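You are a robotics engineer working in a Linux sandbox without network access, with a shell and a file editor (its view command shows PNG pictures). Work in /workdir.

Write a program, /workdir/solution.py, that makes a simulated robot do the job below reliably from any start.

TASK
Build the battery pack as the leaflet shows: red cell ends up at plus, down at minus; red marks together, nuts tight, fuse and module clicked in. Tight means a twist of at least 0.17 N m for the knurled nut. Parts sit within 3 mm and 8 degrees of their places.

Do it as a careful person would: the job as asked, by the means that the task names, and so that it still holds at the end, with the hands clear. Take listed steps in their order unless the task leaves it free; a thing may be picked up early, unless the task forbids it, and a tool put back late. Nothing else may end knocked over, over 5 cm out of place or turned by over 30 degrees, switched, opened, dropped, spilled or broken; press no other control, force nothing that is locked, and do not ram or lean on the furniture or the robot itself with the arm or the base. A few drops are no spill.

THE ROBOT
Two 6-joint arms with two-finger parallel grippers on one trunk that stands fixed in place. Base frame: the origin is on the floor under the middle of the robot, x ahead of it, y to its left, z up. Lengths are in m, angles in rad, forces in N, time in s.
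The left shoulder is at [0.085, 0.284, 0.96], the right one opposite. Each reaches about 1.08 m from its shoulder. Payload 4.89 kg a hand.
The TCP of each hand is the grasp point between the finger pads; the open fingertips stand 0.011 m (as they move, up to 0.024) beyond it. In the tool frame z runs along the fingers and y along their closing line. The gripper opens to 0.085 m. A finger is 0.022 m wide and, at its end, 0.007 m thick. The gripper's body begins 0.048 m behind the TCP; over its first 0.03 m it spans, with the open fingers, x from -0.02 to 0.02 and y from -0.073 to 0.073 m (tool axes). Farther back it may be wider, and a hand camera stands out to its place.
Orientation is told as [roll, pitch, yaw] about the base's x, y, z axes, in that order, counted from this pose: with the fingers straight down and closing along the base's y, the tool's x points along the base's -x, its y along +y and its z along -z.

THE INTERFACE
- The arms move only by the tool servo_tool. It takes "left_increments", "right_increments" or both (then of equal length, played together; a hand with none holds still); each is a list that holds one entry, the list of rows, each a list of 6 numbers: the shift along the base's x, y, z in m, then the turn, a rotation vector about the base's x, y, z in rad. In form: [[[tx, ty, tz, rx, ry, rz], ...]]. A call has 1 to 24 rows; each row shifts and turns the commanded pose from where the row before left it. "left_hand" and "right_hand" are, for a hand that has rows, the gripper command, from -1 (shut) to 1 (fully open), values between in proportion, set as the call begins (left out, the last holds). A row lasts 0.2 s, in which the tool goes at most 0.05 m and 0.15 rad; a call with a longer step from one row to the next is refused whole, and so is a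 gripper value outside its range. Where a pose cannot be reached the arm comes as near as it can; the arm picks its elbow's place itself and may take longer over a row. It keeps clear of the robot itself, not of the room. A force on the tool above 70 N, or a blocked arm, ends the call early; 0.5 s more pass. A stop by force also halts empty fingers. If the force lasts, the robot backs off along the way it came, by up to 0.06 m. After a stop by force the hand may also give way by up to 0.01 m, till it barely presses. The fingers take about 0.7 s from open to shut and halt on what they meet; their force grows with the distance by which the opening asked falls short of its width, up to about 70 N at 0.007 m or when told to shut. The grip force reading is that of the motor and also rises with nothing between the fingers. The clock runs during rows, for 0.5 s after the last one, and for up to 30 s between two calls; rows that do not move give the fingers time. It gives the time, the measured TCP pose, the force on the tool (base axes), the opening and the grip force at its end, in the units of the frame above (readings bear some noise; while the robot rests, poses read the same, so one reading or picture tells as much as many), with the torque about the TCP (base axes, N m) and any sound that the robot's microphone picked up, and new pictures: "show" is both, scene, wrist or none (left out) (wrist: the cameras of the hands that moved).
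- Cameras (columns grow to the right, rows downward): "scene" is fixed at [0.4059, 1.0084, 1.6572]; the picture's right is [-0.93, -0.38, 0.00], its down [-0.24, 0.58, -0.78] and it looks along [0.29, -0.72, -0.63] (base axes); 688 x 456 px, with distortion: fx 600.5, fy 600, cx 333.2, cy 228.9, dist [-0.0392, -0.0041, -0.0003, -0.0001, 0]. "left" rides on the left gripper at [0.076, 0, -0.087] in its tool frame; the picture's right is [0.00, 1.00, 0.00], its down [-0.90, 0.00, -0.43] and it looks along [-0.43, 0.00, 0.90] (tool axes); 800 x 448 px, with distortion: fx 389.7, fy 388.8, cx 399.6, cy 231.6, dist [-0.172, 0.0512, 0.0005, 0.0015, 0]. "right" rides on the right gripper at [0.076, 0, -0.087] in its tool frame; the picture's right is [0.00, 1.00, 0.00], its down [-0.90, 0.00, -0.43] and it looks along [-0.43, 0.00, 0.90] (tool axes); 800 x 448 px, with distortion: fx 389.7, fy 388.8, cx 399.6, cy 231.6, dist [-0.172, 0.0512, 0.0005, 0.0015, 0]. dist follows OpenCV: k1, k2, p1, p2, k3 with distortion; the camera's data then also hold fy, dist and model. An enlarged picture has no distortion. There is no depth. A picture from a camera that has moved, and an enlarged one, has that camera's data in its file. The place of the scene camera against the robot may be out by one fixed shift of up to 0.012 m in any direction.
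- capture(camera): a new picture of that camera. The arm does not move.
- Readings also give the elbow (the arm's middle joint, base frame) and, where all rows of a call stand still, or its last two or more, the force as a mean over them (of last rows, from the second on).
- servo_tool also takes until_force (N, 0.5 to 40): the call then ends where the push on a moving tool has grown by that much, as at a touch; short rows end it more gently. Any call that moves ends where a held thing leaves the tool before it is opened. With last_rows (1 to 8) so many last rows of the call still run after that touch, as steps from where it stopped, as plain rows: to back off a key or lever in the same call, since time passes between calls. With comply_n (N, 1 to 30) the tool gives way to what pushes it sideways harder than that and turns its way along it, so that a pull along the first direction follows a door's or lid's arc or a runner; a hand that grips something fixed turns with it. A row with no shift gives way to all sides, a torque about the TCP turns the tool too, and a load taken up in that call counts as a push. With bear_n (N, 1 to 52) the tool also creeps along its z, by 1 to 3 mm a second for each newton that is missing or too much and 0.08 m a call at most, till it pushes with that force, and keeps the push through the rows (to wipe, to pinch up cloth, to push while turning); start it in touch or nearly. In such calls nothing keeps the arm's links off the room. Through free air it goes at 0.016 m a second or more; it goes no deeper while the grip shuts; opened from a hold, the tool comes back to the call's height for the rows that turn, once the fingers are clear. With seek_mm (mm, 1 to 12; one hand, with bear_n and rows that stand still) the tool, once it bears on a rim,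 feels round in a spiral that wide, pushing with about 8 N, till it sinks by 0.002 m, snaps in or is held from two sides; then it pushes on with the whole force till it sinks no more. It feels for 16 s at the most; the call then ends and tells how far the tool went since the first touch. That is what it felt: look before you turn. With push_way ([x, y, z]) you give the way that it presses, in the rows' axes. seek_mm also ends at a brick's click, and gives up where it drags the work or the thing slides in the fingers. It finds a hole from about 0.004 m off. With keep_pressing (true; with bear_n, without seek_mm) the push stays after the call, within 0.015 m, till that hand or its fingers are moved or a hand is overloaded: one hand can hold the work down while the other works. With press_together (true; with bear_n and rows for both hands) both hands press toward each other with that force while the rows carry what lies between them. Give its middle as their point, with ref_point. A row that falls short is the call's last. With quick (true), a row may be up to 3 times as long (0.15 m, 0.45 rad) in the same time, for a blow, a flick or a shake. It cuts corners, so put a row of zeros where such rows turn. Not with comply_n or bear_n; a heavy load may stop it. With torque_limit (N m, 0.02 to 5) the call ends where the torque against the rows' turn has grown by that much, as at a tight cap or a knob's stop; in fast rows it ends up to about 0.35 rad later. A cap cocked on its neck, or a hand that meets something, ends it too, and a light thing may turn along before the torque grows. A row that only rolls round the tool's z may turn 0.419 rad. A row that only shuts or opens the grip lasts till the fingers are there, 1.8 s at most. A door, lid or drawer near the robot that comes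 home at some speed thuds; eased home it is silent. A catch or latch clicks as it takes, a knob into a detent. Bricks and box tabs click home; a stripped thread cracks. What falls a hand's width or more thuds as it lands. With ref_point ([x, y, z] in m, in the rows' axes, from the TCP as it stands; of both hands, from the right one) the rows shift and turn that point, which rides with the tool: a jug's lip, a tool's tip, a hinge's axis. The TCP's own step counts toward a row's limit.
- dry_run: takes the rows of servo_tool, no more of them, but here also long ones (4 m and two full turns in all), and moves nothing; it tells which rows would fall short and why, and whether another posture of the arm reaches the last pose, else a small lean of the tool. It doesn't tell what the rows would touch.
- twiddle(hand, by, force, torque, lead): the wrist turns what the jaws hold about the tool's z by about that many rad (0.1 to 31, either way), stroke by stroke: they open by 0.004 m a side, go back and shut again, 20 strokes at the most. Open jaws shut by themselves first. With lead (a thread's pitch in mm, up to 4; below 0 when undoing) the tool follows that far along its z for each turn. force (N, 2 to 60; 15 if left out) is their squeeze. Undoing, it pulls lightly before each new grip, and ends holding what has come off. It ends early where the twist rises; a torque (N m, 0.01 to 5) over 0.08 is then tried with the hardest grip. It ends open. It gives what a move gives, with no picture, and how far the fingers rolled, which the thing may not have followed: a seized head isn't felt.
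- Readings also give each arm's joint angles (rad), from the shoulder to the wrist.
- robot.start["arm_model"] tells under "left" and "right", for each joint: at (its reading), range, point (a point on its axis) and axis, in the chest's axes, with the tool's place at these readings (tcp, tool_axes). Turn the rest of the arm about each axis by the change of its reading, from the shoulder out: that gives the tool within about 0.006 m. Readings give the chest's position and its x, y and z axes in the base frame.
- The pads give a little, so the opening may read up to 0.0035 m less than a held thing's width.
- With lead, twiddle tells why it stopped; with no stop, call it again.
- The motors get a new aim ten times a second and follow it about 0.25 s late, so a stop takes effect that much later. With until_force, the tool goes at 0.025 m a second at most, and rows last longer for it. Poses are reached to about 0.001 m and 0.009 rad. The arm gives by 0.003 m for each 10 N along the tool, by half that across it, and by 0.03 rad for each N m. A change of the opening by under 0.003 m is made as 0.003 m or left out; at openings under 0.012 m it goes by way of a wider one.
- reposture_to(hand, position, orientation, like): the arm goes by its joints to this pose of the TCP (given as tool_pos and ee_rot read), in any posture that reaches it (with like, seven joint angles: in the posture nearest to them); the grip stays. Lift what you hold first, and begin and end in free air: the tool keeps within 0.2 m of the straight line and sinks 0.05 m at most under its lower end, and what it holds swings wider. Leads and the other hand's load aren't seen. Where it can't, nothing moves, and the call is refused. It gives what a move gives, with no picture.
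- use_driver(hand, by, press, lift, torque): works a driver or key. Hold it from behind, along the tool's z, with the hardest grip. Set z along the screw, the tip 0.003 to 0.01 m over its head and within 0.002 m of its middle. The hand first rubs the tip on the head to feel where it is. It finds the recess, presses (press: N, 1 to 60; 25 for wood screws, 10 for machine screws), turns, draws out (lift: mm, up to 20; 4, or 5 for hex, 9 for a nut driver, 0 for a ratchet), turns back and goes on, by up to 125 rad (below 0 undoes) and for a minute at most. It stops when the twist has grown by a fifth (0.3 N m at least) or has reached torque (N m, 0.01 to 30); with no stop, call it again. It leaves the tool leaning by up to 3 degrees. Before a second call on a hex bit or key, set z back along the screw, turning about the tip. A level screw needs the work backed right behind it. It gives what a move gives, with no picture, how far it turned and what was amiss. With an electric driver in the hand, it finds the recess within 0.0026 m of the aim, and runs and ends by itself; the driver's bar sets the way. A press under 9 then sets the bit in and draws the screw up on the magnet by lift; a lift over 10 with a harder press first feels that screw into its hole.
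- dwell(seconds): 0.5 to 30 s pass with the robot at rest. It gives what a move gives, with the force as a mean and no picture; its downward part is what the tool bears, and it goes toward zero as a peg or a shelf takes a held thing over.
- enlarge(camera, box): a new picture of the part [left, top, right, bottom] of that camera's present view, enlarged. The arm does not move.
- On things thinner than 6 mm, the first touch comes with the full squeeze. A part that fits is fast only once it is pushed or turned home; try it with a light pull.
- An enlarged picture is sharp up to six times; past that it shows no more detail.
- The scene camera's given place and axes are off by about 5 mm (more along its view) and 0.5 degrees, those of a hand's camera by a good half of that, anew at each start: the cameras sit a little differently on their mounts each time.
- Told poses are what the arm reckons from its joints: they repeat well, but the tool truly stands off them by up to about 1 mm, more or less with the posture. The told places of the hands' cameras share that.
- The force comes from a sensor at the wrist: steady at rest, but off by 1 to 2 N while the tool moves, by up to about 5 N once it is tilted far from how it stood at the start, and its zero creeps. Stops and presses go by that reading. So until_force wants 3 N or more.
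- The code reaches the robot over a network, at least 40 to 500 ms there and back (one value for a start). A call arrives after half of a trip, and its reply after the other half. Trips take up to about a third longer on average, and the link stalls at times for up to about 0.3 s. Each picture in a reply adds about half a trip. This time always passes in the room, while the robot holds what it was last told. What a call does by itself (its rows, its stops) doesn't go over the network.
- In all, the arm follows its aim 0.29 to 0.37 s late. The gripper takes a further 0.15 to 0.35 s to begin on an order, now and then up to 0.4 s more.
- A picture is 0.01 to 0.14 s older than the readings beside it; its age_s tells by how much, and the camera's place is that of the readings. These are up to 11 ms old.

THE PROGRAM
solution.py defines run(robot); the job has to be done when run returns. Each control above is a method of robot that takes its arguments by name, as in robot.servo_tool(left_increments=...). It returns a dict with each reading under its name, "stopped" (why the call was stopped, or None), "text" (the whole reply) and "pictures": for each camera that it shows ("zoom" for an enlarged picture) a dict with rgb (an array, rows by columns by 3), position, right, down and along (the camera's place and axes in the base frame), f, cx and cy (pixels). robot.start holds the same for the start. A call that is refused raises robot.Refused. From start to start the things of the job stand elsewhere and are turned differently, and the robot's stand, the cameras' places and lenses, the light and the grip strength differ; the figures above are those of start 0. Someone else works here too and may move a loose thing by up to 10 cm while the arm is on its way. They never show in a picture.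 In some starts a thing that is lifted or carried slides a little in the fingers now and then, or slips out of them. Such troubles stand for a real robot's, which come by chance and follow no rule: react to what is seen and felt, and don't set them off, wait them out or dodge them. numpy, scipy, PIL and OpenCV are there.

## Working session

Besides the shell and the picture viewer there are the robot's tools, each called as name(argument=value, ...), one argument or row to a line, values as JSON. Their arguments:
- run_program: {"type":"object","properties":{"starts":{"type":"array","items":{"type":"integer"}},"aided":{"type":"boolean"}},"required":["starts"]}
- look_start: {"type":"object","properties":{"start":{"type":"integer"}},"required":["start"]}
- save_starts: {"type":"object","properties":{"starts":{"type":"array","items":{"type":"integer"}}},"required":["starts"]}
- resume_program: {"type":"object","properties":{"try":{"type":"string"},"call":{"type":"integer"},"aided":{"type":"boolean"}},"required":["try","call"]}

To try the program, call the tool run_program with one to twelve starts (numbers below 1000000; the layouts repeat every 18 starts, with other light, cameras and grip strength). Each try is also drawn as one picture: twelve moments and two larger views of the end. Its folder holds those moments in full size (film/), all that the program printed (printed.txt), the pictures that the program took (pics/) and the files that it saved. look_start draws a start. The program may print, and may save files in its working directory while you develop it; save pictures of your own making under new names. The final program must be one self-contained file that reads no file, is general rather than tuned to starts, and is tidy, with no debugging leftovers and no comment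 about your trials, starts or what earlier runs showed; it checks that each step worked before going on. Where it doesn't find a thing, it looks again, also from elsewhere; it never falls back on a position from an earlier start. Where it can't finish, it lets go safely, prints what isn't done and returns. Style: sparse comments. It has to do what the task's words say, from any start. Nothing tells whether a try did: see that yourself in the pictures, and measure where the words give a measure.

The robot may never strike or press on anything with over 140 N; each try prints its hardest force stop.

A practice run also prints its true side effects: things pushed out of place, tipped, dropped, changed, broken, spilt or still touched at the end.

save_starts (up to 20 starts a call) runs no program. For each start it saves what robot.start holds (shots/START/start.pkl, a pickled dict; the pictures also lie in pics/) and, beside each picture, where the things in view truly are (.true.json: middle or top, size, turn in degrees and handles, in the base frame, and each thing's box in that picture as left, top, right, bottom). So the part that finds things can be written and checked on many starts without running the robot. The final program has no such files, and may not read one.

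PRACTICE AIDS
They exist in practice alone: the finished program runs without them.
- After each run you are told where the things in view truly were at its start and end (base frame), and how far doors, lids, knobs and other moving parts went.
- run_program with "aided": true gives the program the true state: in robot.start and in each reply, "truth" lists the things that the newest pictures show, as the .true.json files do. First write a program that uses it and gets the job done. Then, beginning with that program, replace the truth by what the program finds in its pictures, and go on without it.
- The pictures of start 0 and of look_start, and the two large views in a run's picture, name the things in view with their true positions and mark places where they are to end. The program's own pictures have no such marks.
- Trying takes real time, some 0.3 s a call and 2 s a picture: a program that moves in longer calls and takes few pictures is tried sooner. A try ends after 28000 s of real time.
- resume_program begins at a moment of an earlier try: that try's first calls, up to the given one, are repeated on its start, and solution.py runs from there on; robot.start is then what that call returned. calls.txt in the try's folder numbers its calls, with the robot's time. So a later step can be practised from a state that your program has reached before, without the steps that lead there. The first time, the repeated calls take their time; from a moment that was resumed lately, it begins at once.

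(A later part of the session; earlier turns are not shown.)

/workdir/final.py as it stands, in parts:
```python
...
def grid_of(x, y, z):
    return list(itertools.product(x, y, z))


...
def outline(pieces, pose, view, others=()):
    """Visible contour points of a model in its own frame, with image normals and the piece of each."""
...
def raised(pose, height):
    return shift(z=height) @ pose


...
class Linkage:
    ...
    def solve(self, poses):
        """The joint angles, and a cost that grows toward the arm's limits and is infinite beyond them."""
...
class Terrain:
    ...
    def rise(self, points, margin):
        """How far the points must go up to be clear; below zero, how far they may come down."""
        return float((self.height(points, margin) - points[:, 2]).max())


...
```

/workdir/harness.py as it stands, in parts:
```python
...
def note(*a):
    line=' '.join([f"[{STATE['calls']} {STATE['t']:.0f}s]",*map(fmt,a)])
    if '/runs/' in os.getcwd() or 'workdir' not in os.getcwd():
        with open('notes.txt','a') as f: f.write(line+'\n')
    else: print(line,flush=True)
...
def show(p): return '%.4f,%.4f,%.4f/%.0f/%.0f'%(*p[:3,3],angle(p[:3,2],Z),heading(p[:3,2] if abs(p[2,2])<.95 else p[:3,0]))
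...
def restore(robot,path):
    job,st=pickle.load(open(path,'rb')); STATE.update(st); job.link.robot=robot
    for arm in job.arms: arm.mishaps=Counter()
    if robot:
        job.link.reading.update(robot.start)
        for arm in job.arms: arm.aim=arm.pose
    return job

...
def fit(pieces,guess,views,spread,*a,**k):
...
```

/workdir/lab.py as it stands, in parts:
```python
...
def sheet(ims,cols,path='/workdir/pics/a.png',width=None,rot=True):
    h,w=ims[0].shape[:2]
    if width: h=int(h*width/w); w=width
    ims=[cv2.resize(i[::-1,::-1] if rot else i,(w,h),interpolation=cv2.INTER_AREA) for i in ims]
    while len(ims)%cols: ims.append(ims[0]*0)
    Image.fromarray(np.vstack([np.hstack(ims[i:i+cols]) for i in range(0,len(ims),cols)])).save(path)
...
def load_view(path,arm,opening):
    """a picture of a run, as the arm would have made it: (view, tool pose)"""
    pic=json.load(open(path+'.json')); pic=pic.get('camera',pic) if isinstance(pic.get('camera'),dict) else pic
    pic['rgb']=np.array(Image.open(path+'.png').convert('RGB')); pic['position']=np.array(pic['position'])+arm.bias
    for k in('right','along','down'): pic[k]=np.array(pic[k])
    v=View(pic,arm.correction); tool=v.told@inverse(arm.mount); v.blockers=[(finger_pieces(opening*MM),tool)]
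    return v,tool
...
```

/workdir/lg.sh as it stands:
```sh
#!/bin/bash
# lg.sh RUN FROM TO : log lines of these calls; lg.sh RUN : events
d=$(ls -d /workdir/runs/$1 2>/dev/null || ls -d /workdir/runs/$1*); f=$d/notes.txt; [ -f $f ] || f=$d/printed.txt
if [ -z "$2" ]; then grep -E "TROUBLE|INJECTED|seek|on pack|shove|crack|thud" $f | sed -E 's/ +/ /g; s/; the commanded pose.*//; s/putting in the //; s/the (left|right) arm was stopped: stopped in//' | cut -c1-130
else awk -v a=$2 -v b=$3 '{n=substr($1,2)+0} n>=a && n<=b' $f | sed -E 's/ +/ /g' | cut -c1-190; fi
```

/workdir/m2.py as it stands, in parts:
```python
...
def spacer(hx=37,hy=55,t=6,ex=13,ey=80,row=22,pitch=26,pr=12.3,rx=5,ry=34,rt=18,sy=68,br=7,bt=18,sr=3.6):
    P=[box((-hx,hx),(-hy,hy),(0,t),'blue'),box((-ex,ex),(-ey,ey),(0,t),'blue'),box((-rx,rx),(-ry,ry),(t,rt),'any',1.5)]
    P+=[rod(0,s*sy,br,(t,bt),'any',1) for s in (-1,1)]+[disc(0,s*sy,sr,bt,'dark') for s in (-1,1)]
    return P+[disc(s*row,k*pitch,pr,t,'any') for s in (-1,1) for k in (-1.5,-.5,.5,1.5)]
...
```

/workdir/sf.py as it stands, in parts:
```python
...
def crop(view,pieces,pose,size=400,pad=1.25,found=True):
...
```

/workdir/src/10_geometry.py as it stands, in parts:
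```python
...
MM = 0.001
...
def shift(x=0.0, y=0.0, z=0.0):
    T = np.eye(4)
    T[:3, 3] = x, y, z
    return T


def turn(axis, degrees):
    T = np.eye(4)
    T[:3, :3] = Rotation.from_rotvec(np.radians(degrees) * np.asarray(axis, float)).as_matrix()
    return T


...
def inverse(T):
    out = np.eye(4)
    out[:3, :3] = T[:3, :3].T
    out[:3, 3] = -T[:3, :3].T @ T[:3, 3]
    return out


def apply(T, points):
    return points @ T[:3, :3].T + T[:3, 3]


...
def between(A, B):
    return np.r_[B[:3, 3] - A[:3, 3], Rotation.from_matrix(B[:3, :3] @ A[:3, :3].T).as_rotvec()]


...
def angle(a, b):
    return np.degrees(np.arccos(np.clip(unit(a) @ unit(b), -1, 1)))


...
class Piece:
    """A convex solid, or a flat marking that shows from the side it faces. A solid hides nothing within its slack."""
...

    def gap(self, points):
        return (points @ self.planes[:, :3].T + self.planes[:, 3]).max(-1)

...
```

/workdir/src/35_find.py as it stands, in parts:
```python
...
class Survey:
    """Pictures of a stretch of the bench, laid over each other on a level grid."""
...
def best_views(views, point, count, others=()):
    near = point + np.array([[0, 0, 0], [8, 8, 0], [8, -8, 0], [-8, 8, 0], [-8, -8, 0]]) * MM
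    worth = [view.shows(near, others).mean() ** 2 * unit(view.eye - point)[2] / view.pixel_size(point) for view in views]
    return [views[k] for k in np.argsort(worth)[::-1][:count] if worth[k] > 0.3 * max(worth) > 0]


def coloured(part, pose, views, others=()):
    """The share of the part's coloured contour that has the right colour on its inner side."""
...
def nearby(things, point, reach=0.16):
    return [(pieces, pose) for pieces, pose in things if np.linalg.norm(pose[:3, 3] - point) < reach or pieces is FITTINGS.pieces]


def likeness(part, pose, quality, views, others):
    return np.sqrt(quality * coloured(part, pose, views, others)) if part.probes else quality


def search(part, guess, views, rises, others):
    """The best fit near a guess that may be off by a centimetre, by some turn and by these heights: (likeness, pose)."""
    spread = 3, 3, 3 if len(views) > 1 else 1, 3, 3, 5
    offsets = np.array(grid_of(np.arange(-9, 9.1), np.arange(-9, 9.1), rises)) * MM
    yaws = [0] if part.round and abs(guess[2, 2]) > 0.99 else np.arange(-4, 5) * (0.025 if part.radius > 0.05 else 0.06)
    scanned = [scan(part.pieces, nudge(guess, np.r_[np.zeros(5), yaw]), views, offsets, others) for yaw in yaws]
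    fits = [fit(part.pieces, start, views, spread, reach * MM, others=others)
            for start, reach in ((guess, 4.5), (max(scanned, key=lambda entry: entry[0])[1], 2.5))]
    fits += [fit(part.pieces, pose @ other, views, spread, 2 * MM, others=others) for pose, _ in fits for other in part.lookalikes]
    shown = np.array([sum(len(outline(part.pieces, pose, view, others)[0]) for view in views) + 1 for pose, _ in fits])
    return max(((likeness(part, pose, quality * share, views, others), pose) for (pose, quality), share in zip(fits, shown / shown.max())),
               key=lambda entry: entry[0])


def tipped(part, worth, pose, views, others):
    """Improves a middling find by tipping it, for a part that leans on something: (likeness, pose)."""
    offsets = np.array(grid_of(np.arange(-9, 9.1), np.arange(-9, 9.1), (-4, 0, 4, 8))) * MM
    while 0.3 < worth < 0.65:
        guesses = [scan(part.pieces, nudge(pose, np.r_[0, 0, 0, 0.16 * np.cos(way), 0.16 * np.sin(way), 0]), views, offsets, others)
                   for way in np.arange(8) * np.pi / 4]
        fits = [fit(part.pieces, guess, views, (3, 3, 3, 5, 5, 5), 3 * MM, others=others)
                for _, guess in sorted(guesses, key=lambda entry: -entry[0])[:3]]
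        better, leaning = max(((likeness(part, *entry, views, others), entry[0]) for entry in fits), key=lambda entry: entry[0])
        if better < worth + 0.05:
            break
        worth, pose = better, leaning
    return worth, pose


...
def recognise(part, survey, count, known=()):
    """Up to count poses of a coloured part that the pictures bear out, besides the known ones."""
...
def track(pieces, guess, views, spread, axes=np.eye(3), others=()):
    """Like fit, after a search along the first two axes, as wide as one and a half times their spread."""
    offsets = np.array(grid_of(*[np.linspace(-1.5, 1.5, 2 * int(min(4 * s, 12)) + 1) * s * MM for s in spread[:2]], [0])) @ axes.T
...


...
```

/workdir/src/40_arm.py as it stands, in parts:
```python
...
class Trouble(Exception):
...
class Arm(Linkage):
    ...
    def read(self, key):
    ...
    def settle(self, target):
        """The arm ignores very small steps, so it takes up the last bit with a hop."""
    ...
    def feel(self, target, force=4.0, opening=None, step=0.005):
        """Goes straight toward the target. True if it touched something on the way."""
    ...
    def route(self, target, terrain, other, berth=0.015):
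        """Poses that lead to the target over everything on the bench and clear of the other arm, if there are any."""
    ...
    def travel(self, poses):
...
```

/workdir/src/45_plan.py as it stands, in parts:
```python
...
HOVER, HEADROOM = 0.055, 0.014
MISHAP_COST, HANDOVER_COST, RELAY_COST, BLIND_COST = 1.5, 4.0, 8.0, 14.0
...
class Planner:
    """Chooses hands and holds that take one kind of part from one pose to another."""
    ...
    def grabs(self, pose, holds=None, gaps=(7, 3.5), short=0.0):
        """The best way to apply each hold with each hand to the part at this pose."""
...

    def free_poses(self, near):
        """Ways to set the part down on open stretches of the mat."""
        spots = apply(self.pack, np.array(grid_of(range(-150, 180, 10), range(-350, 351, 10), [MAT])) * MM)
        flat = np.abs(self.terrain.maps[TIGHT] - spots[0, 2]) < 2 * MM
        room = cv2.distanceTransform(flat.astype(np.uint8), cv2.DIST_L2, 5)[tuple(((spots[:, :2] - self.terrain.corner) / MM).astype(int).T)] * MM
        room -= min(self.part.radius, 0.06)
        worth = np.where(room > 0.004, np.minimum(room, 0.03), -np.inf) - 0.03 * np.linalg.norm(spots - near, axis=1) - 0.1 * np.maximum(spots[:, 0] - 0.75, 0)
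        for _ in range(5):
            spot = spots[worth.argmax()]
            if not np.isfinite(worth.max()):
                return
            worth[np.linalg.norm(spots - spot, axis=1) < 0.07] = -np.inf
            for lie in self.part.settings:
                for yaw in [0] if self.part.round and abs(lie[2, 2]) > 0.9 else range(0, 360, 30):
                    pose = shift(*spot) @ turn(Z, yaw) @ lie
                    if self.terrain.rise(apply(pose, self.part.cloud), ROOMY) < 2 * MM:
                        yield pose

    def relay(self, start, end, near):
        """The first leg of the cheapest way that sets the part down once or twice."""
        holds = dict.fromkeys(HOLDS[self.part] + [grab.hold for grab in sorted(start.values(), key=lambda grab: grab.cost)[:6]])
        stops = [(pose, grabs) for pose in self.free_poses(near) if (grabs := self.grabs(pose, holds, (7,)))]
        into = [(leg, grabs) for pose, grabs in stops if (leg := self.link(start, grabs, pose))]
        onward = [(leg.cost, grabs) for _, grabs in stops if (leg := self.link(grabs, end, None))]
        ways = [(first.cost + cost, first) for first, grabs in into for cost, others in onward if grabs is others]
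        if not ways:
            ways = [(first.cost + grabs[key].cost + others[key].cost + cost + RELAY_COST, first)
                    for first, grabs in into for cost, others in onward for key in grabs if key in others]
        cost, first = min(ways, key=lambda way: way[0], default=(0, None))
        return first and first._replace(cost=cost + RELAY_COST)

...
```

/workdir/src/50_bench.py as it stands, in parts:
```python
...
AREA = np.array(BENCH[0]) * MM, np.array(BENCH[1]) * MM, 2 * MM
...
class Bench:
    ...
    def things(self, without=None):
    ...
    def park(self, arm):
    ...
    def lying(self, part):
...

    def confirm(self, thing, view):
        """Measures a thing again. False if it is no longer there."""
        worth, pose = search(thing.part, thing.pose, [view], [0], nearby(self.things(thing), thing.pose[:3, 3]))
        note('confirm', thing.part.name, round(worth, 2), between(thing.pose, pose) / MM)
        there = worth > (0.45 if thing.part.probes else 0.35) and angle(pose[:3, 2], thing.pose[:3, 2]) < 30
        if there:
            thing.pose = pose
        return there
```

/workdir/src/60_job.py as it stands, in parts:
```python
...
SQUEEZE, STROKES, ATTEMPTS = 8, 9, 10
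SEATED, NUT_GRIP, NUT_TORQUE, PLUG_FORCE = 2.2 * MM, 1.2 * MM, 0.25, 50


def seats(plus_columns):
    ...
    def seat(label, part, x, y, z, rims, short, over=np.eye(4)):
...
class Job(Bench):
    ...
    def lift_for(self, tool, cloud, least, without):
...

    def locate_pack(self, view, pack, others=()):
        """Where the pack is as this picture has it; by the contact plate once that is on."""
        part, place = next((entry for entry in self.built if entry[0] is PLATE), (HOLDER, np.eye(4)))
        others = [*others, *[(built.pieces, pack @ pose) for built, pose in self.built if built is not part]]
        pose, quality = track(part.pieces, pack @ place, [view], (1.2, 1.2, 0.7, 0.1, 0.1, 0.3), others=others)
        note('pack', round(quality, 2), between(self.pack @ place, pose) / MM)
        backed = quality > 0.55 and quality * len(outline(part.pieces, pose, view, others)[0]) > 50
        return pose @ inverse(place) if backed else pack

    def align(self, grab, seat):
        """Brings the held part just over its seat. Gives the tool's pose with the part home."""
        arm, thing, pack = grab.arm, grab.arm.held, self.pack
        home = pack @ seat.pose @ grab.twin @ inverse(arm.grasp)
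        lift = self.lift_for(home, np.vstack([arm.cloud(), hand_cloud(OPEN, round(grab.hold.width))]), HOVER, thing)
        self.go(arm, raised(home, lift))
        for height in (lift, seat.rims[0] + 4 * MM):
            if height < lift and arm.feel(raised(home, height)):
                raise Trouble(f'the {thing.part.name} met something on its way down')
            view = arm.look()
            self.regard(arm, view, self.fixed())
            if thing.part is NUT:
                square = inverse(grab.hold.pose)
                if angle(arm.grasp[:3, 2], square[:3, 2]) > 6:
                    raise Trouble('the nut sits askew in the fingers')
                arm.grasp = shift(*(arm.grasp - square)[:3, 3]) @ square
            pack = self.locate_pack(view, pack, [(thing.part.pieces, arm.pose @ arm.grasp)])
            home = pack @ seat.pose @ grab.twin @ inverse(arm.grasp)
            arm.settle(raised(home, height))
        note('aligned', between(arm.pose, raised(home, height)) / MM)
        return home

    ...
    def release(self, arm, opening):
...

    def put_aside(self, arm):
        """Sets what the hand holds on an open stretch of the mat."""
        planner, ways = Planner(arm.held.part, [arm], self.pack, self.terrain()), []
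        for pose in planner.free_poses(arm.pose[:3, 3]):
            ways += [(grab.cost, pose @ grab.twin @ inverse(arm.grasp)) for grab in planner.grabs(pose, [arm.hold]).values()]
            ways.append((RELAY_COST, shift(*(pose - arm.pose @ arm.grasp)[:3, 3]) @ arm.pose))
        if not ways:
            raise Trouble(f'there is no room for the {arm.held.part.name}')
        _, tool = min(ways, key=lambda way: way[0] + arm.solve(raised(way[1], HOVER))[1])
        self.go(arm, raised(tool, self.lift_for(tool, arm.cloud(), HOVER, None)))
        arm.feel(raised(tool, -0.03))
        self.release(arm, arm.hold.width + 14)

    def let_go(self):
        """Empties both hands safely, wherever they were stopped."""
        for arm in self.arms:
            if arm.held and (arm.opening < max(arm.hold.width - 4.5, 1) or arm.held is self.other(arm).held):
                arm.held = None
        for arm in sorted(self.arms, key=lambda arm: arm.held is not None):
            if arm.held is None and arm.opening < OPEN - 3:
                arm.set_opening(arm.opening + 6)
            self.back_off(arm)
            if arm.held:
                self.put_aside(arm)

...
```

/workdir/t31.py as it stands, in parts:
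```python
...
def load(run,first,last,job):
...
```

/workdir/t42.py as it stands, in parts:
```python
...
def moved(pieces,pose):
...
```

```bash
cd /workdir && python3 - <<'E'
import re
p='src/45_plan.py'; s=open(p).read()
a=s.index("    def free_poses(self, near):"); b=s.index("    def relay(self")
s=s[:a]+'''    def free_spots(self, near, least, count):
        """The most open spots of the mat that have at least this much room."""
        spots = apply(self.pack, np.array(grid_of(range(-150, 180, 10), range(-350, 351, 10), [MAT])) * MM)
        flat = np.abs(self.terrain.maps[TIGHT] - spots[0, 2]) < 2 * MM
        room = cv2.distanceTransform(flat.astype(np.uint8), cv2.DIST_L2, 5)[tuple(((spots[:, :2] - self.terrain.corner) / MM).astype(int).T)] * MM
        worth = np.where(room > least, np.minimum(room, min(self.part.radius, 0.06) + 0.03), -np.inf)
        worth -= 0.03 * np.linalg.norm(spots - near, axis=1) + 0.1 * np.maximum(spots[:, 0] - 0.75, 0)
        for _ in range(count):
            if np.isfinite(worth.max()):
                spot = spots[worth.argmax()]
                worth[np.linalg.norm(spots - spot, axis=1) < 0.07] = -np.inf
                yield spot

    def free_poses(self, near):
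        """Ways to set the part down on open stretches of the mat."""
        for spot, lie in itertools.product(self.free_spots(near, min(self.part.radius, 0.06) + 0.004, 5), self.part.settings):
            for yaw in [0] if self.part.round and abs(lie[2, 2]) > 0.9 else range(0, 360, 30):
                pose = shift(*spot) @ turn(Z, yaw) @ lie
                if self.terrain.rise(apply(pose, self.part.cloud), ROOMY) < 2 * MM:
                    yield pose

    def unloadings(self, arm):
        """(cost, tool pose) of the ways to set down what this hand holds: as the part should lie, or else just as it hangs."""
        held, cloud = arm.pose @ arm.grasp, arm.cloud()
        for pose in self.free_poses(held[:3, 3]):
            yield from ((grab.cost, pose @ grab.twin @ inverse(arm.grasp)) for grab in self.grabs(pose, [arm.hold]).values())
        for (rank, spot), yaw in itertools.product(enumerate(self.free_spots(held[:3, 3], 0.015, 14)), range(0, 360, 45)):
            tool = shift(*spot) @ turn(Z, yaw) @ shift(*-held[:3, 3]) @ arm.pose
            tool = raised(tool, self.terrain.rise(apply(tool, cloud), ROOMY))
            fall = apply(tool @ arm.grasp, self.part.cloud)[:, 2].min() - spot[2]
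            strain = arm.solve(np.array([tool, raised(tool, HOVER)]))[1].max()
            if np.isfinite(strain):
                yield RELAY_COST + rank / 4 + 200 * fall + strain, tool

'''+s[b:]
open(p,'w').write(s)

p='src/60_job.py'; s=open(p).read()
a=s.index("    def put_aside(self, arm):"); b=s.index("    def let_go(self)")
s=s[:a]+'''    def put_aside(self, arm):
        """Sets what the hand holds on an open stretch of the mat."""
        terrain, other = self.terrain(), self.other(arm)
        self.park(other)
        for _, tool in sorted(Planner(arm.held.part, [arm], self.pack, terrain).unloadings(arm), key=lambda way: way[0])[:20]:
            over = raised(tool, self.lift_for(tool, arm.cloud(), 0.03, None))
            poses = arm.route(over, terrain, other) if np.isfinite(arm.solve(over)[1]) else None
            if poses is not None:
                arm.travel(poses)
                arm.feel(raised(tool, -0.015))
                return self.release(arm, arm.hold.width + 14)
        raise Trouble(f'there is no room for the {arm.held.part.name}')

'''+s[b:]
a=s.index("    def locate_pack(self"); b=s.index("    def align(self")
s=s[:a]+'''    def locate_pack(self, view, pack, others=()):
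        """Where the pack is as this picture has it; by the parts that cover the holder, once they are on."""
        stack = [(HOLDER, np.eye(4)), *self.built]
        top, place = [entry for entry in stack if entry[0] in LANDMARKS][-1]
        pieces = [piece.moved(inverse(place) @ pose) for part, pose in stack if part in LANDMARKS[top] for piece in part.pieces]
        others = [*others, *[(part.pieces, pack @ pose) for part, pose in stack if part not in LANDMARKS[top]]]
        pose, quality = track(pieces, pack @ place, [view], (1.2, 1.2, 0.7, 0.1, 0.1, 0.3), others=others)
        note('pack', round(quality, 2), between(self.pack @ place, pose) / MM)
        count = quality * len(outline(pieces, pose, view, others)[0])
        return pose @ inverse(place) if quality > 0.55 and count > 50 or quality > 0.4 and count > 200 else pack

'''+s[b:]
s=s.replace('''SEATED, NUT_GRIP, NUT_TORQUE, PLUG_FORCE = 2.2 * MM, 1.2 * MM, 0.25, 50
''','''SEATED, NUT_GRIP, NUT_TORQUE, PLUG_FORCE = 2.2 * MM, 1.2 * MM, 0.25, 50
LANDMARKS = {HOLDER: [HOLDER], SPACER: [HOLDER, CELL, SPACER], PLATE: [PLATE]}
''')
s=s.replace('''        """Brings the held part just over its seat. Gives the tool's pose with the part home."""
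        arm, thing, pack = grab.arm, grab.arm.held, self.pack
''','''        """Brings the held part just over its seat; a guard comes down wide of the spacer. Gives the tool's pose with the part home."""
        arm, thing, pack = grab.arm, grab.arm.held, self.pack
        wide = shift(*pack[:3, 0] * np.sign(seat.pose[0, 3]) * 2.5 * MM * (seat.part is GUARD))
''')
s=s.replace('''        for height in (lift, seat.rims[0] + 4 * MM):
            if height < lift and arm.feel(raised(home, height)):''','''        for height, aside in ((lift, wide), (seat.rims[0] + 4 * MM, np.eye(4))):
            if height < lift and arm.feel(raised(wide @ home, height)):''')
s=s.replace("            arm.settle(raised(home, height))\n","            arm.settle(raised(aside @ home, height))\n")
open(p,'w').write(s)

p='src/10_geometry.py'; s=open(p).read()
s=s.replace('''    def gap(self, points):''','''    def moved(self, pose):
        return Piece(apply(pose, self.points) / MM, self.colour, None if self.facing is None else pose[:3, :3] @ self.facing, self.slack / MM)

    def gap(self, points):''')
open(p,'w').write(s)
E
grep -n "seat.rims\[0\] + 4" -A14 src/60_job.py | head -30
for r in 027_start37 027_start38; do echo $r; awk '/CHECKPOINT nut at y -68/{f=1} f' runs/$r/notes.txt | grep -E "plan|confirm|TROUBLE|survey|set down|closed" | sed -E 's/ +/ /g; s/survey.*\(fuse/survey (fuse/' | cut -c1-170; done
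```

```text
138:        for height, aside in ((lift, wide), (seat.rims[0] + 4 * MM, np.eye(4))):
139-            if height < lift and arm.feel(raised(wide @ home, height)):
140-                raise Trouble(f'the {thing.part.name} met something on its way down')
141-            view = arm.look()
142-            self.regard(arm, view, self.fixed())
143-            if thing.part is NUT:
144-                square = inverse(grab.hold.pose)
145-                if angle(arm.grasp[:3, 2], square[:3, 2]) > 6:
146-                    raise Trouble('the nut sits askew in the fingers')
147-                arm.grasp = shift(*(arm.grasp - square)[:3, 3]) @ square
148-            pack = self.locate_pack(view, pack, [(thing.part.pieces, arm.pose @ arm.grasp)])
149-            home = pack @ seat.pose @ grab.twin @ inverse(arm.grasp)
150-            arm.settle(raised(aside @ home, height))
151-        note('aligned', between(arm.pose, raised(home, height)) / MM)
152-        return home
027_start37
[488 1043s] plan fuse 0.7598,0.2948,0.7552/90/-172 1.74 ((left 45 43 0.00) (left 45 35 3.20)) False
[490 1047s] confirm fuse 0.68 [ -20.8 -3.1 -0.1 10.2 -6.5 -3125.1]
[490 1047s] TROUBLE putting in the fuse the fuse is not where it was
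[513 1079s] survey (fuse 0.7592,0.2949,0.7550/90/-169) (module 0.6654,-0.0325,0.7554/90/-7))
[513 1079s] plan fuse 0.7592,0.2949,0.7550/90/-169 1.74 ((left 45 43 0.00) (left 45 35 3.20)) False
[515 1086s] confirm fuse 0.71 [ -20.1 -3.3 0.2 -3.4 -5.1 3128.3]
[515 1086s] TROUBLE putting in the fuse the fuse is not where it was
[537 1115s] survey (fuse 0.7597,0.2955,0.7552/90/-169) (module 0.6656,-0.0321,0.7555/90/-8))
[537 1115s] plan fuse 0.7597,0.2955,0.7552/90/-169 1.92 ((right 45 43 0.00) (right 45 35 3.20)) False
[539 1124s] confirm fuse 0.74 [ -19.9 -3.3 0.2 -2. -11.4 3122.2]
[539 1124s] TROUBLE putting in the fuse the fuse is not where it was
[562 1158s] survey (fuse 0.7596,0.2946,0.7553/90/-171) (module 0.6657,-0.0324,0.7557/90/-6))
[562 1158s] plan fuse 0.7596,0.2946,0.7553/90/-171 1.53 ((right 30 43 0.00) (right 30 35 1.60)) False
[565 1169s] confirm fuse 0.93 [ 0.9 0.8 0. -1.2 -0.3 13.5]
[568 1176s] closed 28.90 45.4 [-0.8 -0.3 -0.3]
[590 1220s] plan module 0.6657,-0.0324,0.7557/90/-6 13.26 ((right 90 48 0.00) (right 90 48 0.00)) 0.6707,-0.1607,0.7555/90/-60
[592 1224s] confirm module 0.47 [ -1.1 0.6 0. 1.5 -1.9 -12.2]
[595 1231s] closed 34.00 44.9 [0.2 0.6 0.6]
[600 1241s] set down [ 0.2 -0.1 0.8 -1.8 -2.9 1.9]
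[603 1244s] confirm module 0.87 [-0.3 0.7 -0.1 9. 3.9 4.9]
[603 1244s] plan module 0.6707,-0.1602,0.7561/90/-60 1.37 ((right 30 48 0.00) (right 30 40 4.90)) False
[605 1248s] confirm module 0.94 [ 0.3 -1.2 -0.1 -3.1 -2.5 2.2]
[608 1255s] closed 34.00 45.1 [ 3.5 -0.1 0.9]
027_start38
[541 1191s] plan fuse 0.6821,-0.0889,0.7550/90/-90 15.27 ((right 90 47 0.00) (right 90 47 0.00)) 0.6592,-0.4498,0.7555/90/-90
[543 1197s] confirm fuse 0.22 [-0.2 -0.2 0. 0.7 0.3 0.9]
[543 1197s] TROUBLE putting in the fuse the fuse is not where it was
[565 1229s] survey (fuse 0.6823,-0.0884,0.7548/90/-90) (module 0.6140,-0.0578,0.7563/90/-62))
[565 1229s] plan fuse 0.6823,-0.0884,0.7548/90/-90 15.26 ((right 90 47 0.10) (right 90 47 0.00)) 0.6592,-0.4498,0.7555/90/-90
[567 1239s] confirm fuse 0.26 [-0.2 -0.4 0. 2.5 0.7 -1.8]
[567 1239s] TROUBLE putting in the fuse the fuse is not where it was
[589 1271s] survey (fuse 0.6823,-0.0884,0.7546/90/-90) (module 0.6137,-0.0577,0.7561/90/-62))
[589 1271s] plan fuse 0.6823,-0.0884,0.7546/90/-90 15.63 ((left 90 47 0.20) (left 90 47 0.00)) 0.6906,-0.0299,0.7555/90/90
[591 1283s] confirm fuse 0.64 [ 0.1 0.3 0. -0.1 1.2 0.8]
[594 1289s] closed 32.80 32.4 [1.1 0.3 0.8]
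[600 1304s] set down [-0.4 -0.3 -0.7 -0.3 -0.3 -3. ]
[603 1307s] confirm fuse 0.90 [ 0.2 0.1 0.1 -0.2 -5. -3.1]
[603 1307s] plan fuse 0.6903,-0.0302,0.7548/90/90 1.29 ((left 30 43 0.70) (left 30 35 1.60)) False
[605 1313s] confirm fuse 0.90 [ 0.3 0.1 0. 3.5 -0.1 -1.4]
[608 1321s] closed 28.70 33.0 [ 0. -0.2 1.7]
[622 1348s] plan module 0.6137,-0.0577,0.7561/90/-62 17.79 ((right 90 58 0.00) (right 90 58 0.00)) 0.6692,-0.4499,0.7565/90/-90
[625 1359s] confirm module 0.92 [ 0.2 -0.3 0.1 2.9 -3.9 -4.4]
[628 1366s] closed 44.10 32.8 [-0.5 1.5 -0.3]
[633 1376s] set down [ 0.3 -0. -0.4 -0.6 -3.3 0.2]
[636 1380s] confirm module 0.86 [-0.1 -0.2 0.1 -2.5 -5.2 -2.7]
[636 1380s] plan module 0.6695,-0.4502,0.7562/90/-90 1.35 ((right 30 48 0.00) (right 30 40 4.90)) False
[638 1385s] confirm module 0.97 [ 0. 0.8 0.1 -2. 2.4 -6.7]
[641 1392s] closed 33.90 32.5 [-3.4 3.4 -0.3]
```

```bash
cd /workdir && cat t40.py; ls runs/027_start37/pics | sed -n '1,3p;$p'; ls runs/027_start37/pics | wc -l; grep -n capture runs/027_start37/calls.txt | awk -F: '{print NR, $2}' | awk '$2==490||$2==515||$2==539||$2==565||$2==592'; grep -E "capture|enlarge" runs/027_start38/calls.txt | awk '{print NR, $0}' | awk '$2==543||$2==567||$2==591'
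```

```text
from lab import *
import sf
job=restore(None,'runs/026_start30/ck682.pkl'); th=job.lying(FUSE)[0]
fs=[f for f in sorted(glob.glob('runs/026_start30/pics/*_left.png'))]
out=[]
for f in fs:
    v,tool=load_view(f[:-4],job.arms[0],85.2)
    if distance(tool,th.pose)<.1 and len(out)<2:
        others=nearby(job.things(th),th.pose[:3,3]); print(f)
        for p in (th.pose,th.pose@FUSE.lookalikes[0]):
            pose,q=fit(FUSE.pieces,p,[v],(3,3,1,3,3,5),2*MM,others=others); print(q,coloured(FUSE,pose,[v],others),between(p,pose)/MM); out.append(sf.crop(v,FUSE.pieces,pose,500,2))
sheet(out,2)
000_left.json
000_left.png
000_right.json
683_right.png
286
96 490 1047.2 s capture
107 515 1086.1 s capture
118 539 1123.9 s capture
129 565 1168.8 s capture
133 592 1224.3 s capture
111 543 1196.8 s capture
122 567 1238.7 s capture
133 591 1283.2 s capture
```

```bash
cd /workdir && cat > t43.py <<'E'
from lab import *
import sf
np.set_printoptions(precision=1,suppress=True,linewidth=200)
out=[]
for run,ck,n,part in (('027_start37',488,490,FUSE),('027_start37',488,539,FUSE),('027_start37',590,592,MODULE),('027_start38',541,543,FUSE),('027_start38',541,591,FUSE)):
    job=restore(None,f'runs/{run}/ck{ck}.pkl'); th=job.lying(part)[0]
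    f=glob.glob(f'runs/{run}/pics/{n:03d}_*.png')[0]; arm=job.arms['right' in f]
    v,tool=load_view(f[:-4],arm,85.2); others=nearby(job.things(th),th.pose[:3,3]); print(f)
    for p in (th.pose,th.pose@part.lookalikes[0]):
        pose,q=fit(part.pieces,p,[v],(3,3,1,3,3,5),2*MM,others=others); print(round(q,2),round(coloured(part,pose,[v],others),2),len(outline(part.pieces,pose,v,others)[0]),between(p,pose)/MM)
        if p is th.pose: out.append(sf.crop(v,part.pieces,pose,400,2.2))
    w,pose=search(part,th.pose,[v],[0],others); print('search',round(w,2),between(th.pose,pose)/MM)
sheet(out,3)
E
python3 t43.py
```

```text
Traceback (most recent call last):
  File "/workdir/t43.py", line 7, in <module>
    f=glob.glob(f'runs/{run}/pics/{n:03d}_*.png')[0]; arm=job.arms['right' in f]
      ~~~~~~~~~~~~~~~~~~~~~~~~~~~~~~~~~~~~~~~~~~~^^^
IndexError: list index out of range
```

View /workdir/pics/a.png

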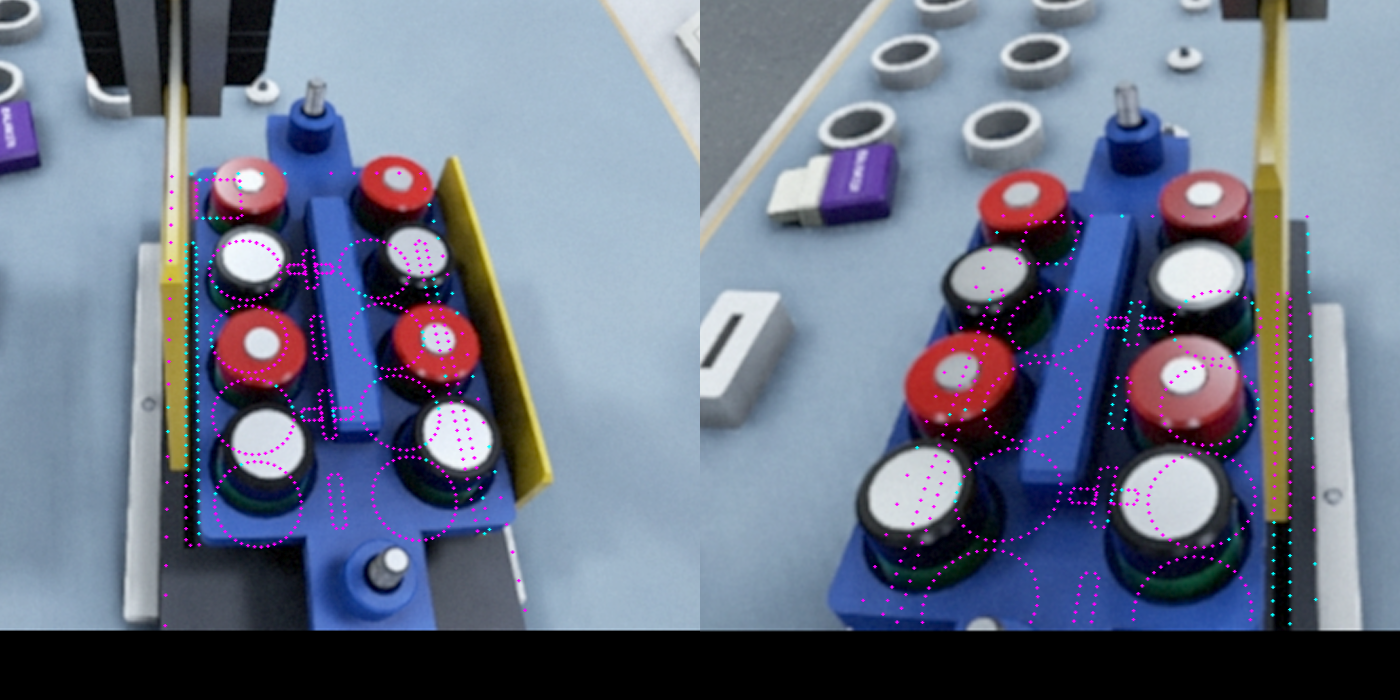

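```bash
cd /workdir && cat >> lab.py <<'E'
def pic_of(run,n):
    calls=[int(l.split()[0]) for l in open(f'runs/{run}/calls.txt') if 'capture' in l or 'enlarge' in l]
    fs=[f for f in sorted(glob.glob(f'runs/{run}/pics/*.png')) if not os.path.basename(f).startswith('000')]
    return fs[len(fs)-len(calls)+calls.index(n)]
E
sed -i "s#f=glob.glob(f'runs/{run}/pics/{n:03d}_\*.png')\[0\]#f=pic_of(run,n)#" t43.py && python3 t43.py
```

```text
runs/027_start37/pics/543_left.png
0.67 0.54 60 [-0.1  0.2  0.  -1.4 -3.7  9.8]
0.79 0.72 48 [-0.1 -0.   0.  -2.8 -0.9 11.7]
search 0.68 [  -20.8    -3.1    -0.1    10.2    -6.5 -3125.1]
runs/027_start37/pics/593_right.png
0.58 0.6 60 [-0.2  0.6  0.  -1.1 -1.1  5.6]
0.77 0.82 49 [ 0.7  0.6  0.2 -0.  -6.5 10.2]
search 0.72 [  -20.1    -2.5     0.1    17.5    -1.8 -3131.2]
runs/027_start37/pics/648_right.png
0.66 0.28 102 [ -0.2   0.5   0.    0.1   0.3 -10.8]
0.41 0.19 104 [ -1.1   0.1  -0.    2.2  -0.2 -11.6]
search 0.47 [ -1.1   0.6   0.    1.5  -1.9 -12.2]
runs/027_start38/pics/598_right.png
0.92 0.06 64 [-0.2 -0.2  0.   0.7  0.3  1.3]
0.55 0.06 64 [-0.2 -0.2  0.  -0.3  0.3  0.9]
search 0.22 [-0.2 -0.2  0.   0.7  0.3  0.9]
runs/027_start38/pics/647_left.png
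0.96 0.43 77 [ 0.5  0.8  0.  -0.7  1.3 -1.3]
0.69 0.44 68 [ 0.4  0.8  0.  -0.5  1.1 -2.8]
search 0.65 [ 0.5  0.7 -0.  -0.   1.2 -0.8]
```

View /workdir/pics/a.png

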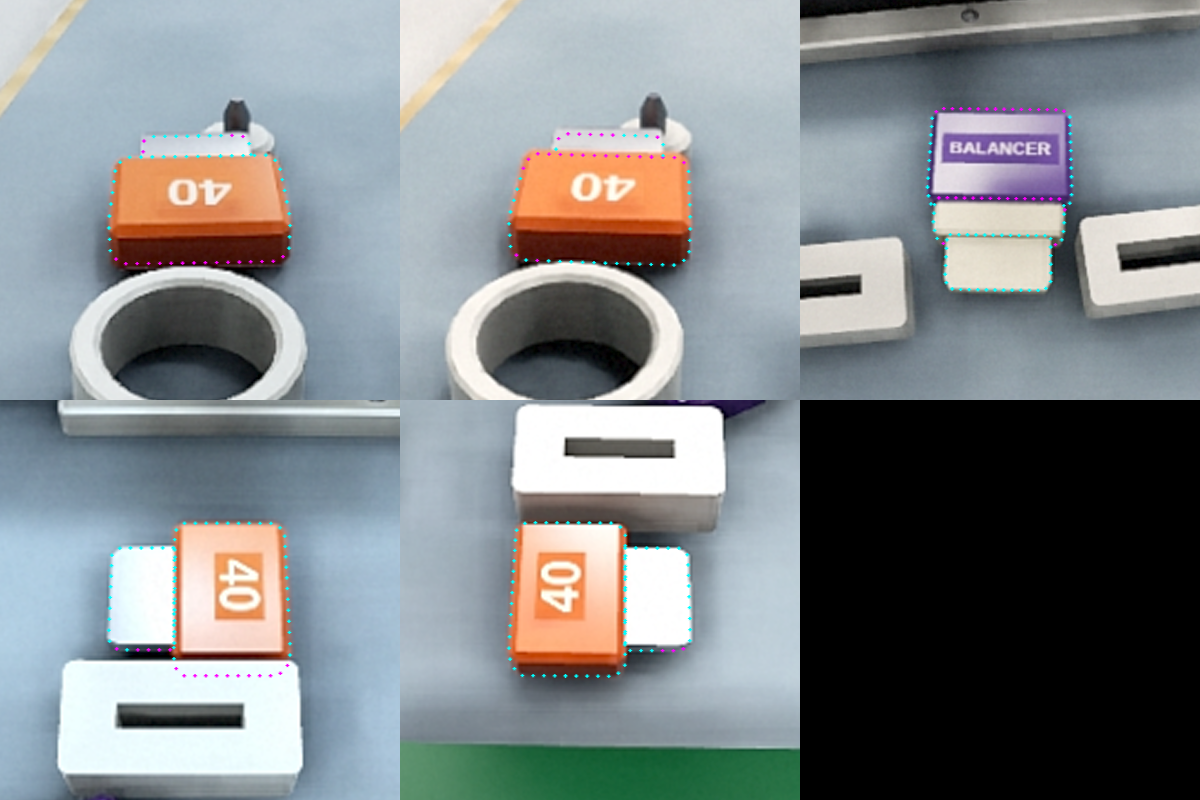

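```bash
cd /workdir && python3 - <<'E'
p='src/35_find.py'; s=open(p).read()
a=s.index("    fits += [fit(part.pieces, pose @ other"); b=s.index("def tipped(")
s=s[:a]+'''    for other in part.lookalikes:
        turned = [fit(part.pieces, pose @ other, views, spread, 2 * MM, others=others) for pose, _ in fits]
        if support(turned) > 1.12 * support(fits):
            fits = turned
    most = max(shown(pose) for pose, _ in fits)
    return max(((likeness(part, pose, quality * shown(pose) / most, views, others), pose) for pose, quality in fits), key=lambda entry: entry[0])


'''+s[b:]
s=s.replace('''by these heights: (likeness, pose)."""
    spread =''','''by these heights: (likeness, pose)."""
    def shown(pose):
        return sum(len(outline(part.pieces, pose, view, others)[0]) for view in views) + 1

    def support(fits):
        return max(quality * shown(pose) for pose, quality in fits)

    spread =''')
open(p,'w').write(s)
p='src/50_bench.py'; s=open(p).read()
a=s.index("    def confirm(self")
s=s[:a]+'''    def confirm(self, thing, view):
        """Measures a thing again. False if it is no longer there. Where glare hides its colour, its outline must tell."""
        part, others = thing.part, nearby(self.things(thing), thing.pose[:3, 3])
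        worth, pose = search(part, thing.pose, [view], [0], others)
        note('confirm', part.name, round(worth, 2), between(thing.pose, pose) / MM)
        there = worth > (0.45 if part.probes else 0.35) or fit(part.pieces, pose, [view], [0.5] * 6, MM, others=others)[1] > 0.65
        if there and angle(pose[:3, 2], thing.pose[:3, 2]) < 30:
            thing.pose = pose
        return thing.pose is pose
'''
open(p,'w').write(s)
E
python3 t43.py | grep search; cat tsurvey.py; ls data
```

```text
search 0.6 [-0.1  0.2  0.  -1.3 -3.4  9.4]
search 0.61 [ 1.2  0.9  0.1  0.1 -2.3 10.1]
search 0.48 [ -1.1   0.6   0.    1.5  -1.9 -12.2]
search 0.22 [-0.2 -0.2  0.   0.7  0.3  0.9]
search 0.65 [ 0.5  0.7 -0.  -0.   1.2 -0.8]
"""offline survey test on data/s*.pkl"""
from lab import *
import harness
NAMES={'battery cell':CELL,'nylon sleeve':SLEEVE,'knurled nut':NUT,'cell spacer':SPACER,'contact plate':PLATE,'side guard':GUARD}
class B(Bench):
    def __init__(s,pack): s.pack=pack; s.arms=[]; s.loose=[]; s.built=[]
    def close_ups(s,*a): return []
log=[]
harness.note=lambda *a: log.append(a) if a[0]=='spot' else None
_rec=harness.recognise
def rec(part,*a):
    r=_rec(part,*a); W[part.name]=min([w for w,_ in r],default=0); return r
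harness.recognise=rec
for s in sys.argv[1:]:
    views,pack,truth=pickle.load(open(f'data/s{s}.pkl','rb')); b=B(pack); t=time.time(); W={}; log.clear()
    b.find_coloured(views); t1=time.time(); b.find_plain(views)
    def err(th):
        c=[np.array(t['centre']) for t in truth if NAMES.get(t['name']) is th.part]
        return min((np.linalg.norm((x-th.pose[:3,3])[:2]) for x in c),default=0)*1000
    print(s,'missing',[p.name for p in KIT for _ in range(b.missing(p))],'worst',{k:round(float(w),2) for k,w in W.items()},'off',[(th.part.name,round(err(th))) for th in b.loose if err(th)>3],
          'tilts',[(th.part.name,round(min(angle(th.pose[:3,2],Z)%90,90-angle(th.pose[:3,2],Z)%90))) for th in b.loose if 3<angle(th.pose[:3,2],Z)%90<87],f'{t1-t:.0f}+{time.time()-t1:.0f}s',flush=True)
s0.pkl
s12.pkl
s13.pkl
s16.pkl
s17.pkl
s2.pkl
s3.pkl
s4.pkl
s5.pkl
s6.pkl
s8.pkl
s9.pkl
```

```bash
cd /workdir && python3 - <<'E'
p='src/50_bench.py'; s=open(p).read()
a=s.index("        there = worth > (0.45")
s=s[:a]+'''        there = worth > (0.45 if part.probes else 0.35) or fit(part.pieces, pose, [view], [0.5] * 6, MM, others=others)[1] > 0.65
        if not there or angle(pose[:3, 2], thing.pose[:3, 2]) > 30:
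            return False
        thing.pose = pose
        return True
'''
open(p,'w').write(s)
E
cat t34.py | head -30; cat > t44.py <<'E'
from lab import *
import harness, sf
ims=[]
for s in sys.argv[1:]:
    views,pack,truth=pickle.load(open(f'data/s{s}.pkl','rb'))
    sv=Survey.over(views,pack,*AREA); known=[(HOLDER.pieces,pack),(FITTINGS.pieces,pack)]
    for part in PLUGS:
        r=recognise(part,sv,1,known)
        print(s,part.name,[(round(w,2),show(p)) for w,p in r],flush=True)
        if r: ims.append(sf.crop(best_views(views,r[0][1][:3,3],1,known)[0],part.pieces,r[0][1],200,1.5))
sheet(ims,8)
E
python3 t44.py 0 2 3 4 5 6 8 9 12 13 16 17
```

```text
from t31 import *
import harness, sf
def calls(run):
    return [l.split() for l in open(f'runs/{run}/calls.txt')]
def pics(run): return [os.path.basename(f)[:-4] for f in sorted(glob.glob(f'runs/{run}/pics/*.png'))]
def first_survey(run):
    fs=[f for f in pics(run) if not f.startswith('000') and 'zoom' not in f]
    job=restore(None,sorted(glob.glob(f'runs/{run}/ck*.pkl'),key=lambda f:int(f.split('ck')[-1][:-4]))[0])
    n=sum(1 for c in calls(run)[:STATE['calls']+1] if c[-1]=='capture' and int(c[0])<=STATE['calls'])
    sel=fs[n:n+10]
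    return job,load(run,int(sel[0][:3]),int(sel[-1][:3]),job)
if __name__=='__main__':
    _t=harness.tipped
    def t(part,worth,pose,views,others):
        r=_t(part,worth,pose,views,others); print('  ',part.name,round(worth,2),show(pose),'->',round(r[0],2),show(r[1]),len(views),[len(outline(part.pieces,r[1],v,others)[0]) for v in views]); return r
    harness.tipped=t
    for run in sys.argv[1:]:
        job,views=first_survey(run); print(run,len(views)); job.find_coloured(views)
0 fuse [(np.float64(0.91), '0.7951,0.1833,0.7539/90/35')]
0 module [(np.float64(0.87), '0.6836,-0.0807,0.7549/90/37')]
2 fuse [(np.float64(0.91), '0.6821,-0.0903,0.7537/90/-89')]
2 module [(np.float64(0.91), '0.6141,-0.0591,0.7552/90/-63')]
3 fuse [(np.float64(0.77), '0.8191,-0.0438,0.7535/90/24')]
3 module [(np.float64(0.93), '0.6437,0.0393,0.7547/90/11')]
4 fuse [(np.float64(0.96), '0.6259,-0.0079,0.7540/90/-167')]
4 module [(np.float64(0.88), '0.6173,-0.0846,0.7553/90/-31')]
5 fuse [(np.float64(0.81), '0.7920,0.0874,0.7554/90/102')]
5 module [(np.float64(0.89), '0.6155,-0.0962,0.7581/90/104')]
6 fuse [(np.float64(0.87), '0.8519,0.3654,0.7552/90/48')]
6 module [(np.float64(0.84), '0.7357,0.1063,0.7562/90/53')]
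8 fuse [(np.float64(0.88), '0.6979,0.0325,0.7542/90/-13')]
8 module [(np.float64(0.73), '0.8209,-0.1476,0.7559/90/169')]
9 fuse [(np.float64(0.92), '0.6868,-0.1294,0.7541/90/-153')]
9 module [(np.float64(0.83), '0.8234,0.1651,0.7556/90/56')]
12 fuse [(np.float64(0.84), '0.7377,0.2655,0.7551/90/125')]
12 module [(np.float64(0.9), '0.6323,-0.1533,0.7565/90/157')]
13 fuse [(np.float64(0.95), '0.7113,-0.0330,0.7550/90/58')]
13 module [(np.float64(0.9), '0.6492,0.0435,0.7560/90/34')]
16 fuse [(np.float64(0.72), '0.8781,0.3600,0.7597/90/47')]
16 module [(np.float64(0.82), '0.8769,-0.2806,0.7564/90/111')]
17 fuse [(np.float64(0.91), '0.6305,-0.1599,0.7544/90/153')]
17 module [(np.float64(0.83), '0.6881,-0.1048,0.7555/90/109')]
```

View /workdir/pics/a.png

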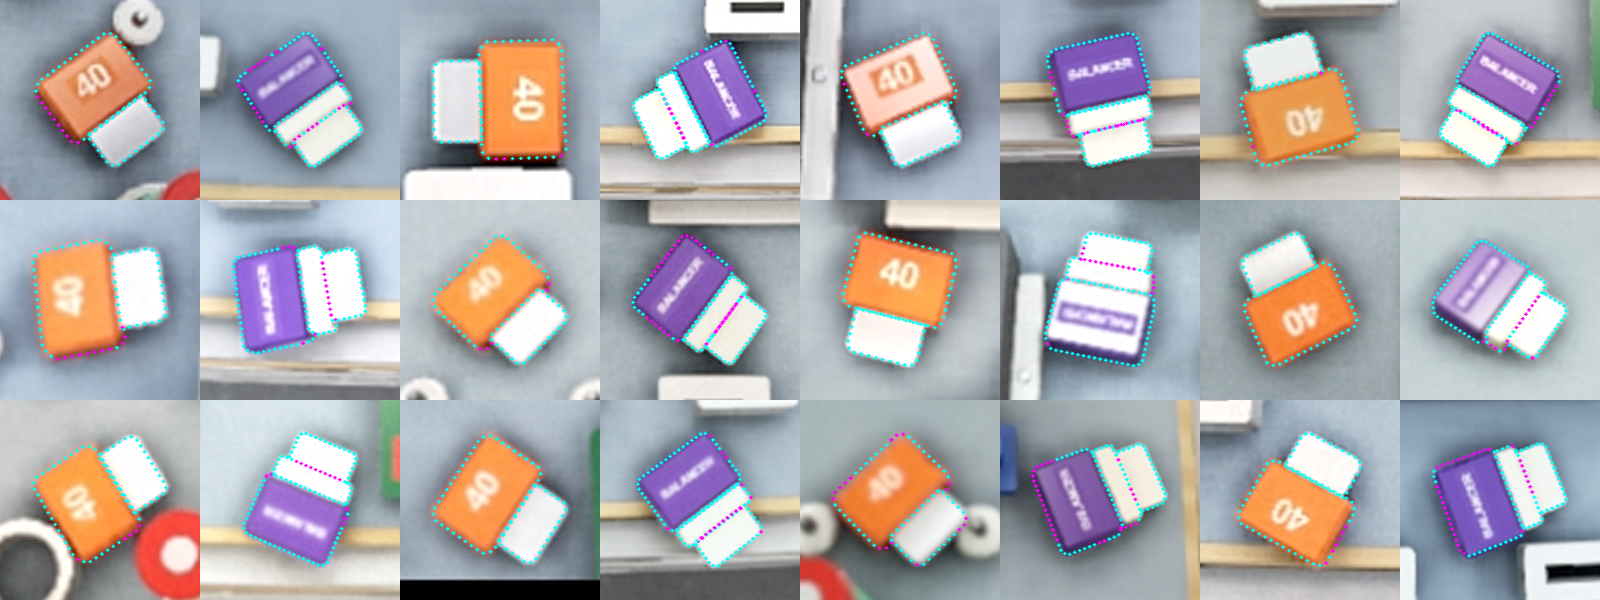

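```bash
cd /workdir && n=$(grep "does not sit" runs/027_start38/notes.txt | head -1 | sed -E 's/^\[([0-9]+).*/\1/'); ./lg.sh 027_start38 $((n-22)) $((n+6)) | cut -c1-150; ls runs/027_start38/fits | awk -v n=$n -F_ '$1>=n-12 && $1<=n+6'
```

```text
[222 485s] aligned [-0.4 -0.2 0.4 -8.7 -1.4 -3.7]
[223 487s] sunk 0.00 [ 0.6 -0.1 22.4 5.2 0.2 3.7] [-0.3 -0.4 -1.1] [-0.7 1. -0.1]
[224 488s] bear 10 [-0.5 -0.1 -9.9 -1.9 0.5 0. ] [-0.1 -1.8 -0.8] None 
[225 490s] sunk 0.00 [ 0.4 0. 0.1 2.8 -1.2 3.7] [-1.4 -1. 6.5] [-0.6 1.1 0.2]
[228 494s] pack 0.90 [ 0.5 -0. 0.1 0. -0. 1. ]
[228 494s] seated 0.88 0.69 [ 0.1 -0. -0.1 2.3 6.3 -0. ]
[228 494s] CHECKPOINT cell at x -22, y 13
[228 494s] plan cell at x 22, y 39 0.6450,0.2277,0.7855/0/0 0.38 ((right 15 35 0.00) (right 15 27 0.00)) False
[230 499s] confirm cell 0.90 [-0.5 -0.3 -0.1 0.9 -2.6 -1.4]
[233 506s] closed 21.20 37.3 [-1.2 0.9 -0.4]
[236 512s] regard 0.93 [-0.8 -0.4 0.1 3. -0.9 -0.4]
[236 512s] pack 0.90 [0.5 0.3 0. 0. 0. 1.5]
[240 519s] regard 0.84 [ 0. 0.1 0. 3.2 -1. -0.4]
[240 519s] pack 0.88 [0.5 0.2 0. 0. 0. 2.9]
[240 519s] aligned [ 0.3 -0. -0.7 1.6 -4.3 2.1]
[241 523s] sunk 0.00 [ 0.3 0.1 -0.3 0.3 2.3 -2.6] [-1.7 0.5 6.2] [-1.5 0.6 0.1]
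[244 527s] pack 0.88 [ 0.6 -0. 0. 0. 0. 2. ]
[244 527s] seated 0.53 0.38 [ -0.1 -0. -0.9 -3137.6 3.8 -10.7]
[244 527s] TROUBLE putting in the cell at x 22, y 39 the cell does not sit in its place
[248 532s] pack 0.92 [ 0.4 -0.1 0. 0. 0. 2.1]
[248 532s] seated 0.89 0.76 [-0.1 0. -0.5 -0.8 -6.4 0. ]
[248 532s] CHECKPOINT cell at x 22, y 39
0236_0_locate_pack_holder.pkl
0240_0_locate_pack_holder.pkl
0244_0_locate_pack_holder.pkl
0244_1_sighting_cell.pkl
0248_0_locate_pack_holder.pkl
0248_1_sighting_cell.pkl
```

```bash
cd /workdir && python3 sf.py -s450 runs/027_start38/fits/0244_1_sighting_cell.pkl runs/027_start38/fits/0248_1_sighting_cell.pkl runs/027_start38/fits/0228_1_sighting_cell.pkl
```

```text
0244_1_sighting_cell.pkl 0.53 [-0.059  -0.0278 -0.8898  3.9877 -6.8335  0.0283]
0248_1_sighting_cell.pkl 0.89 [-0.0613  0.0084 -0.0881 -0.7917 -6.412   0.0328]
0228_1_sighting_cell.pkl 0.88 [ 0.0561 -0.0237 -0.056   2.3191  6.3177 -0.0139]
```

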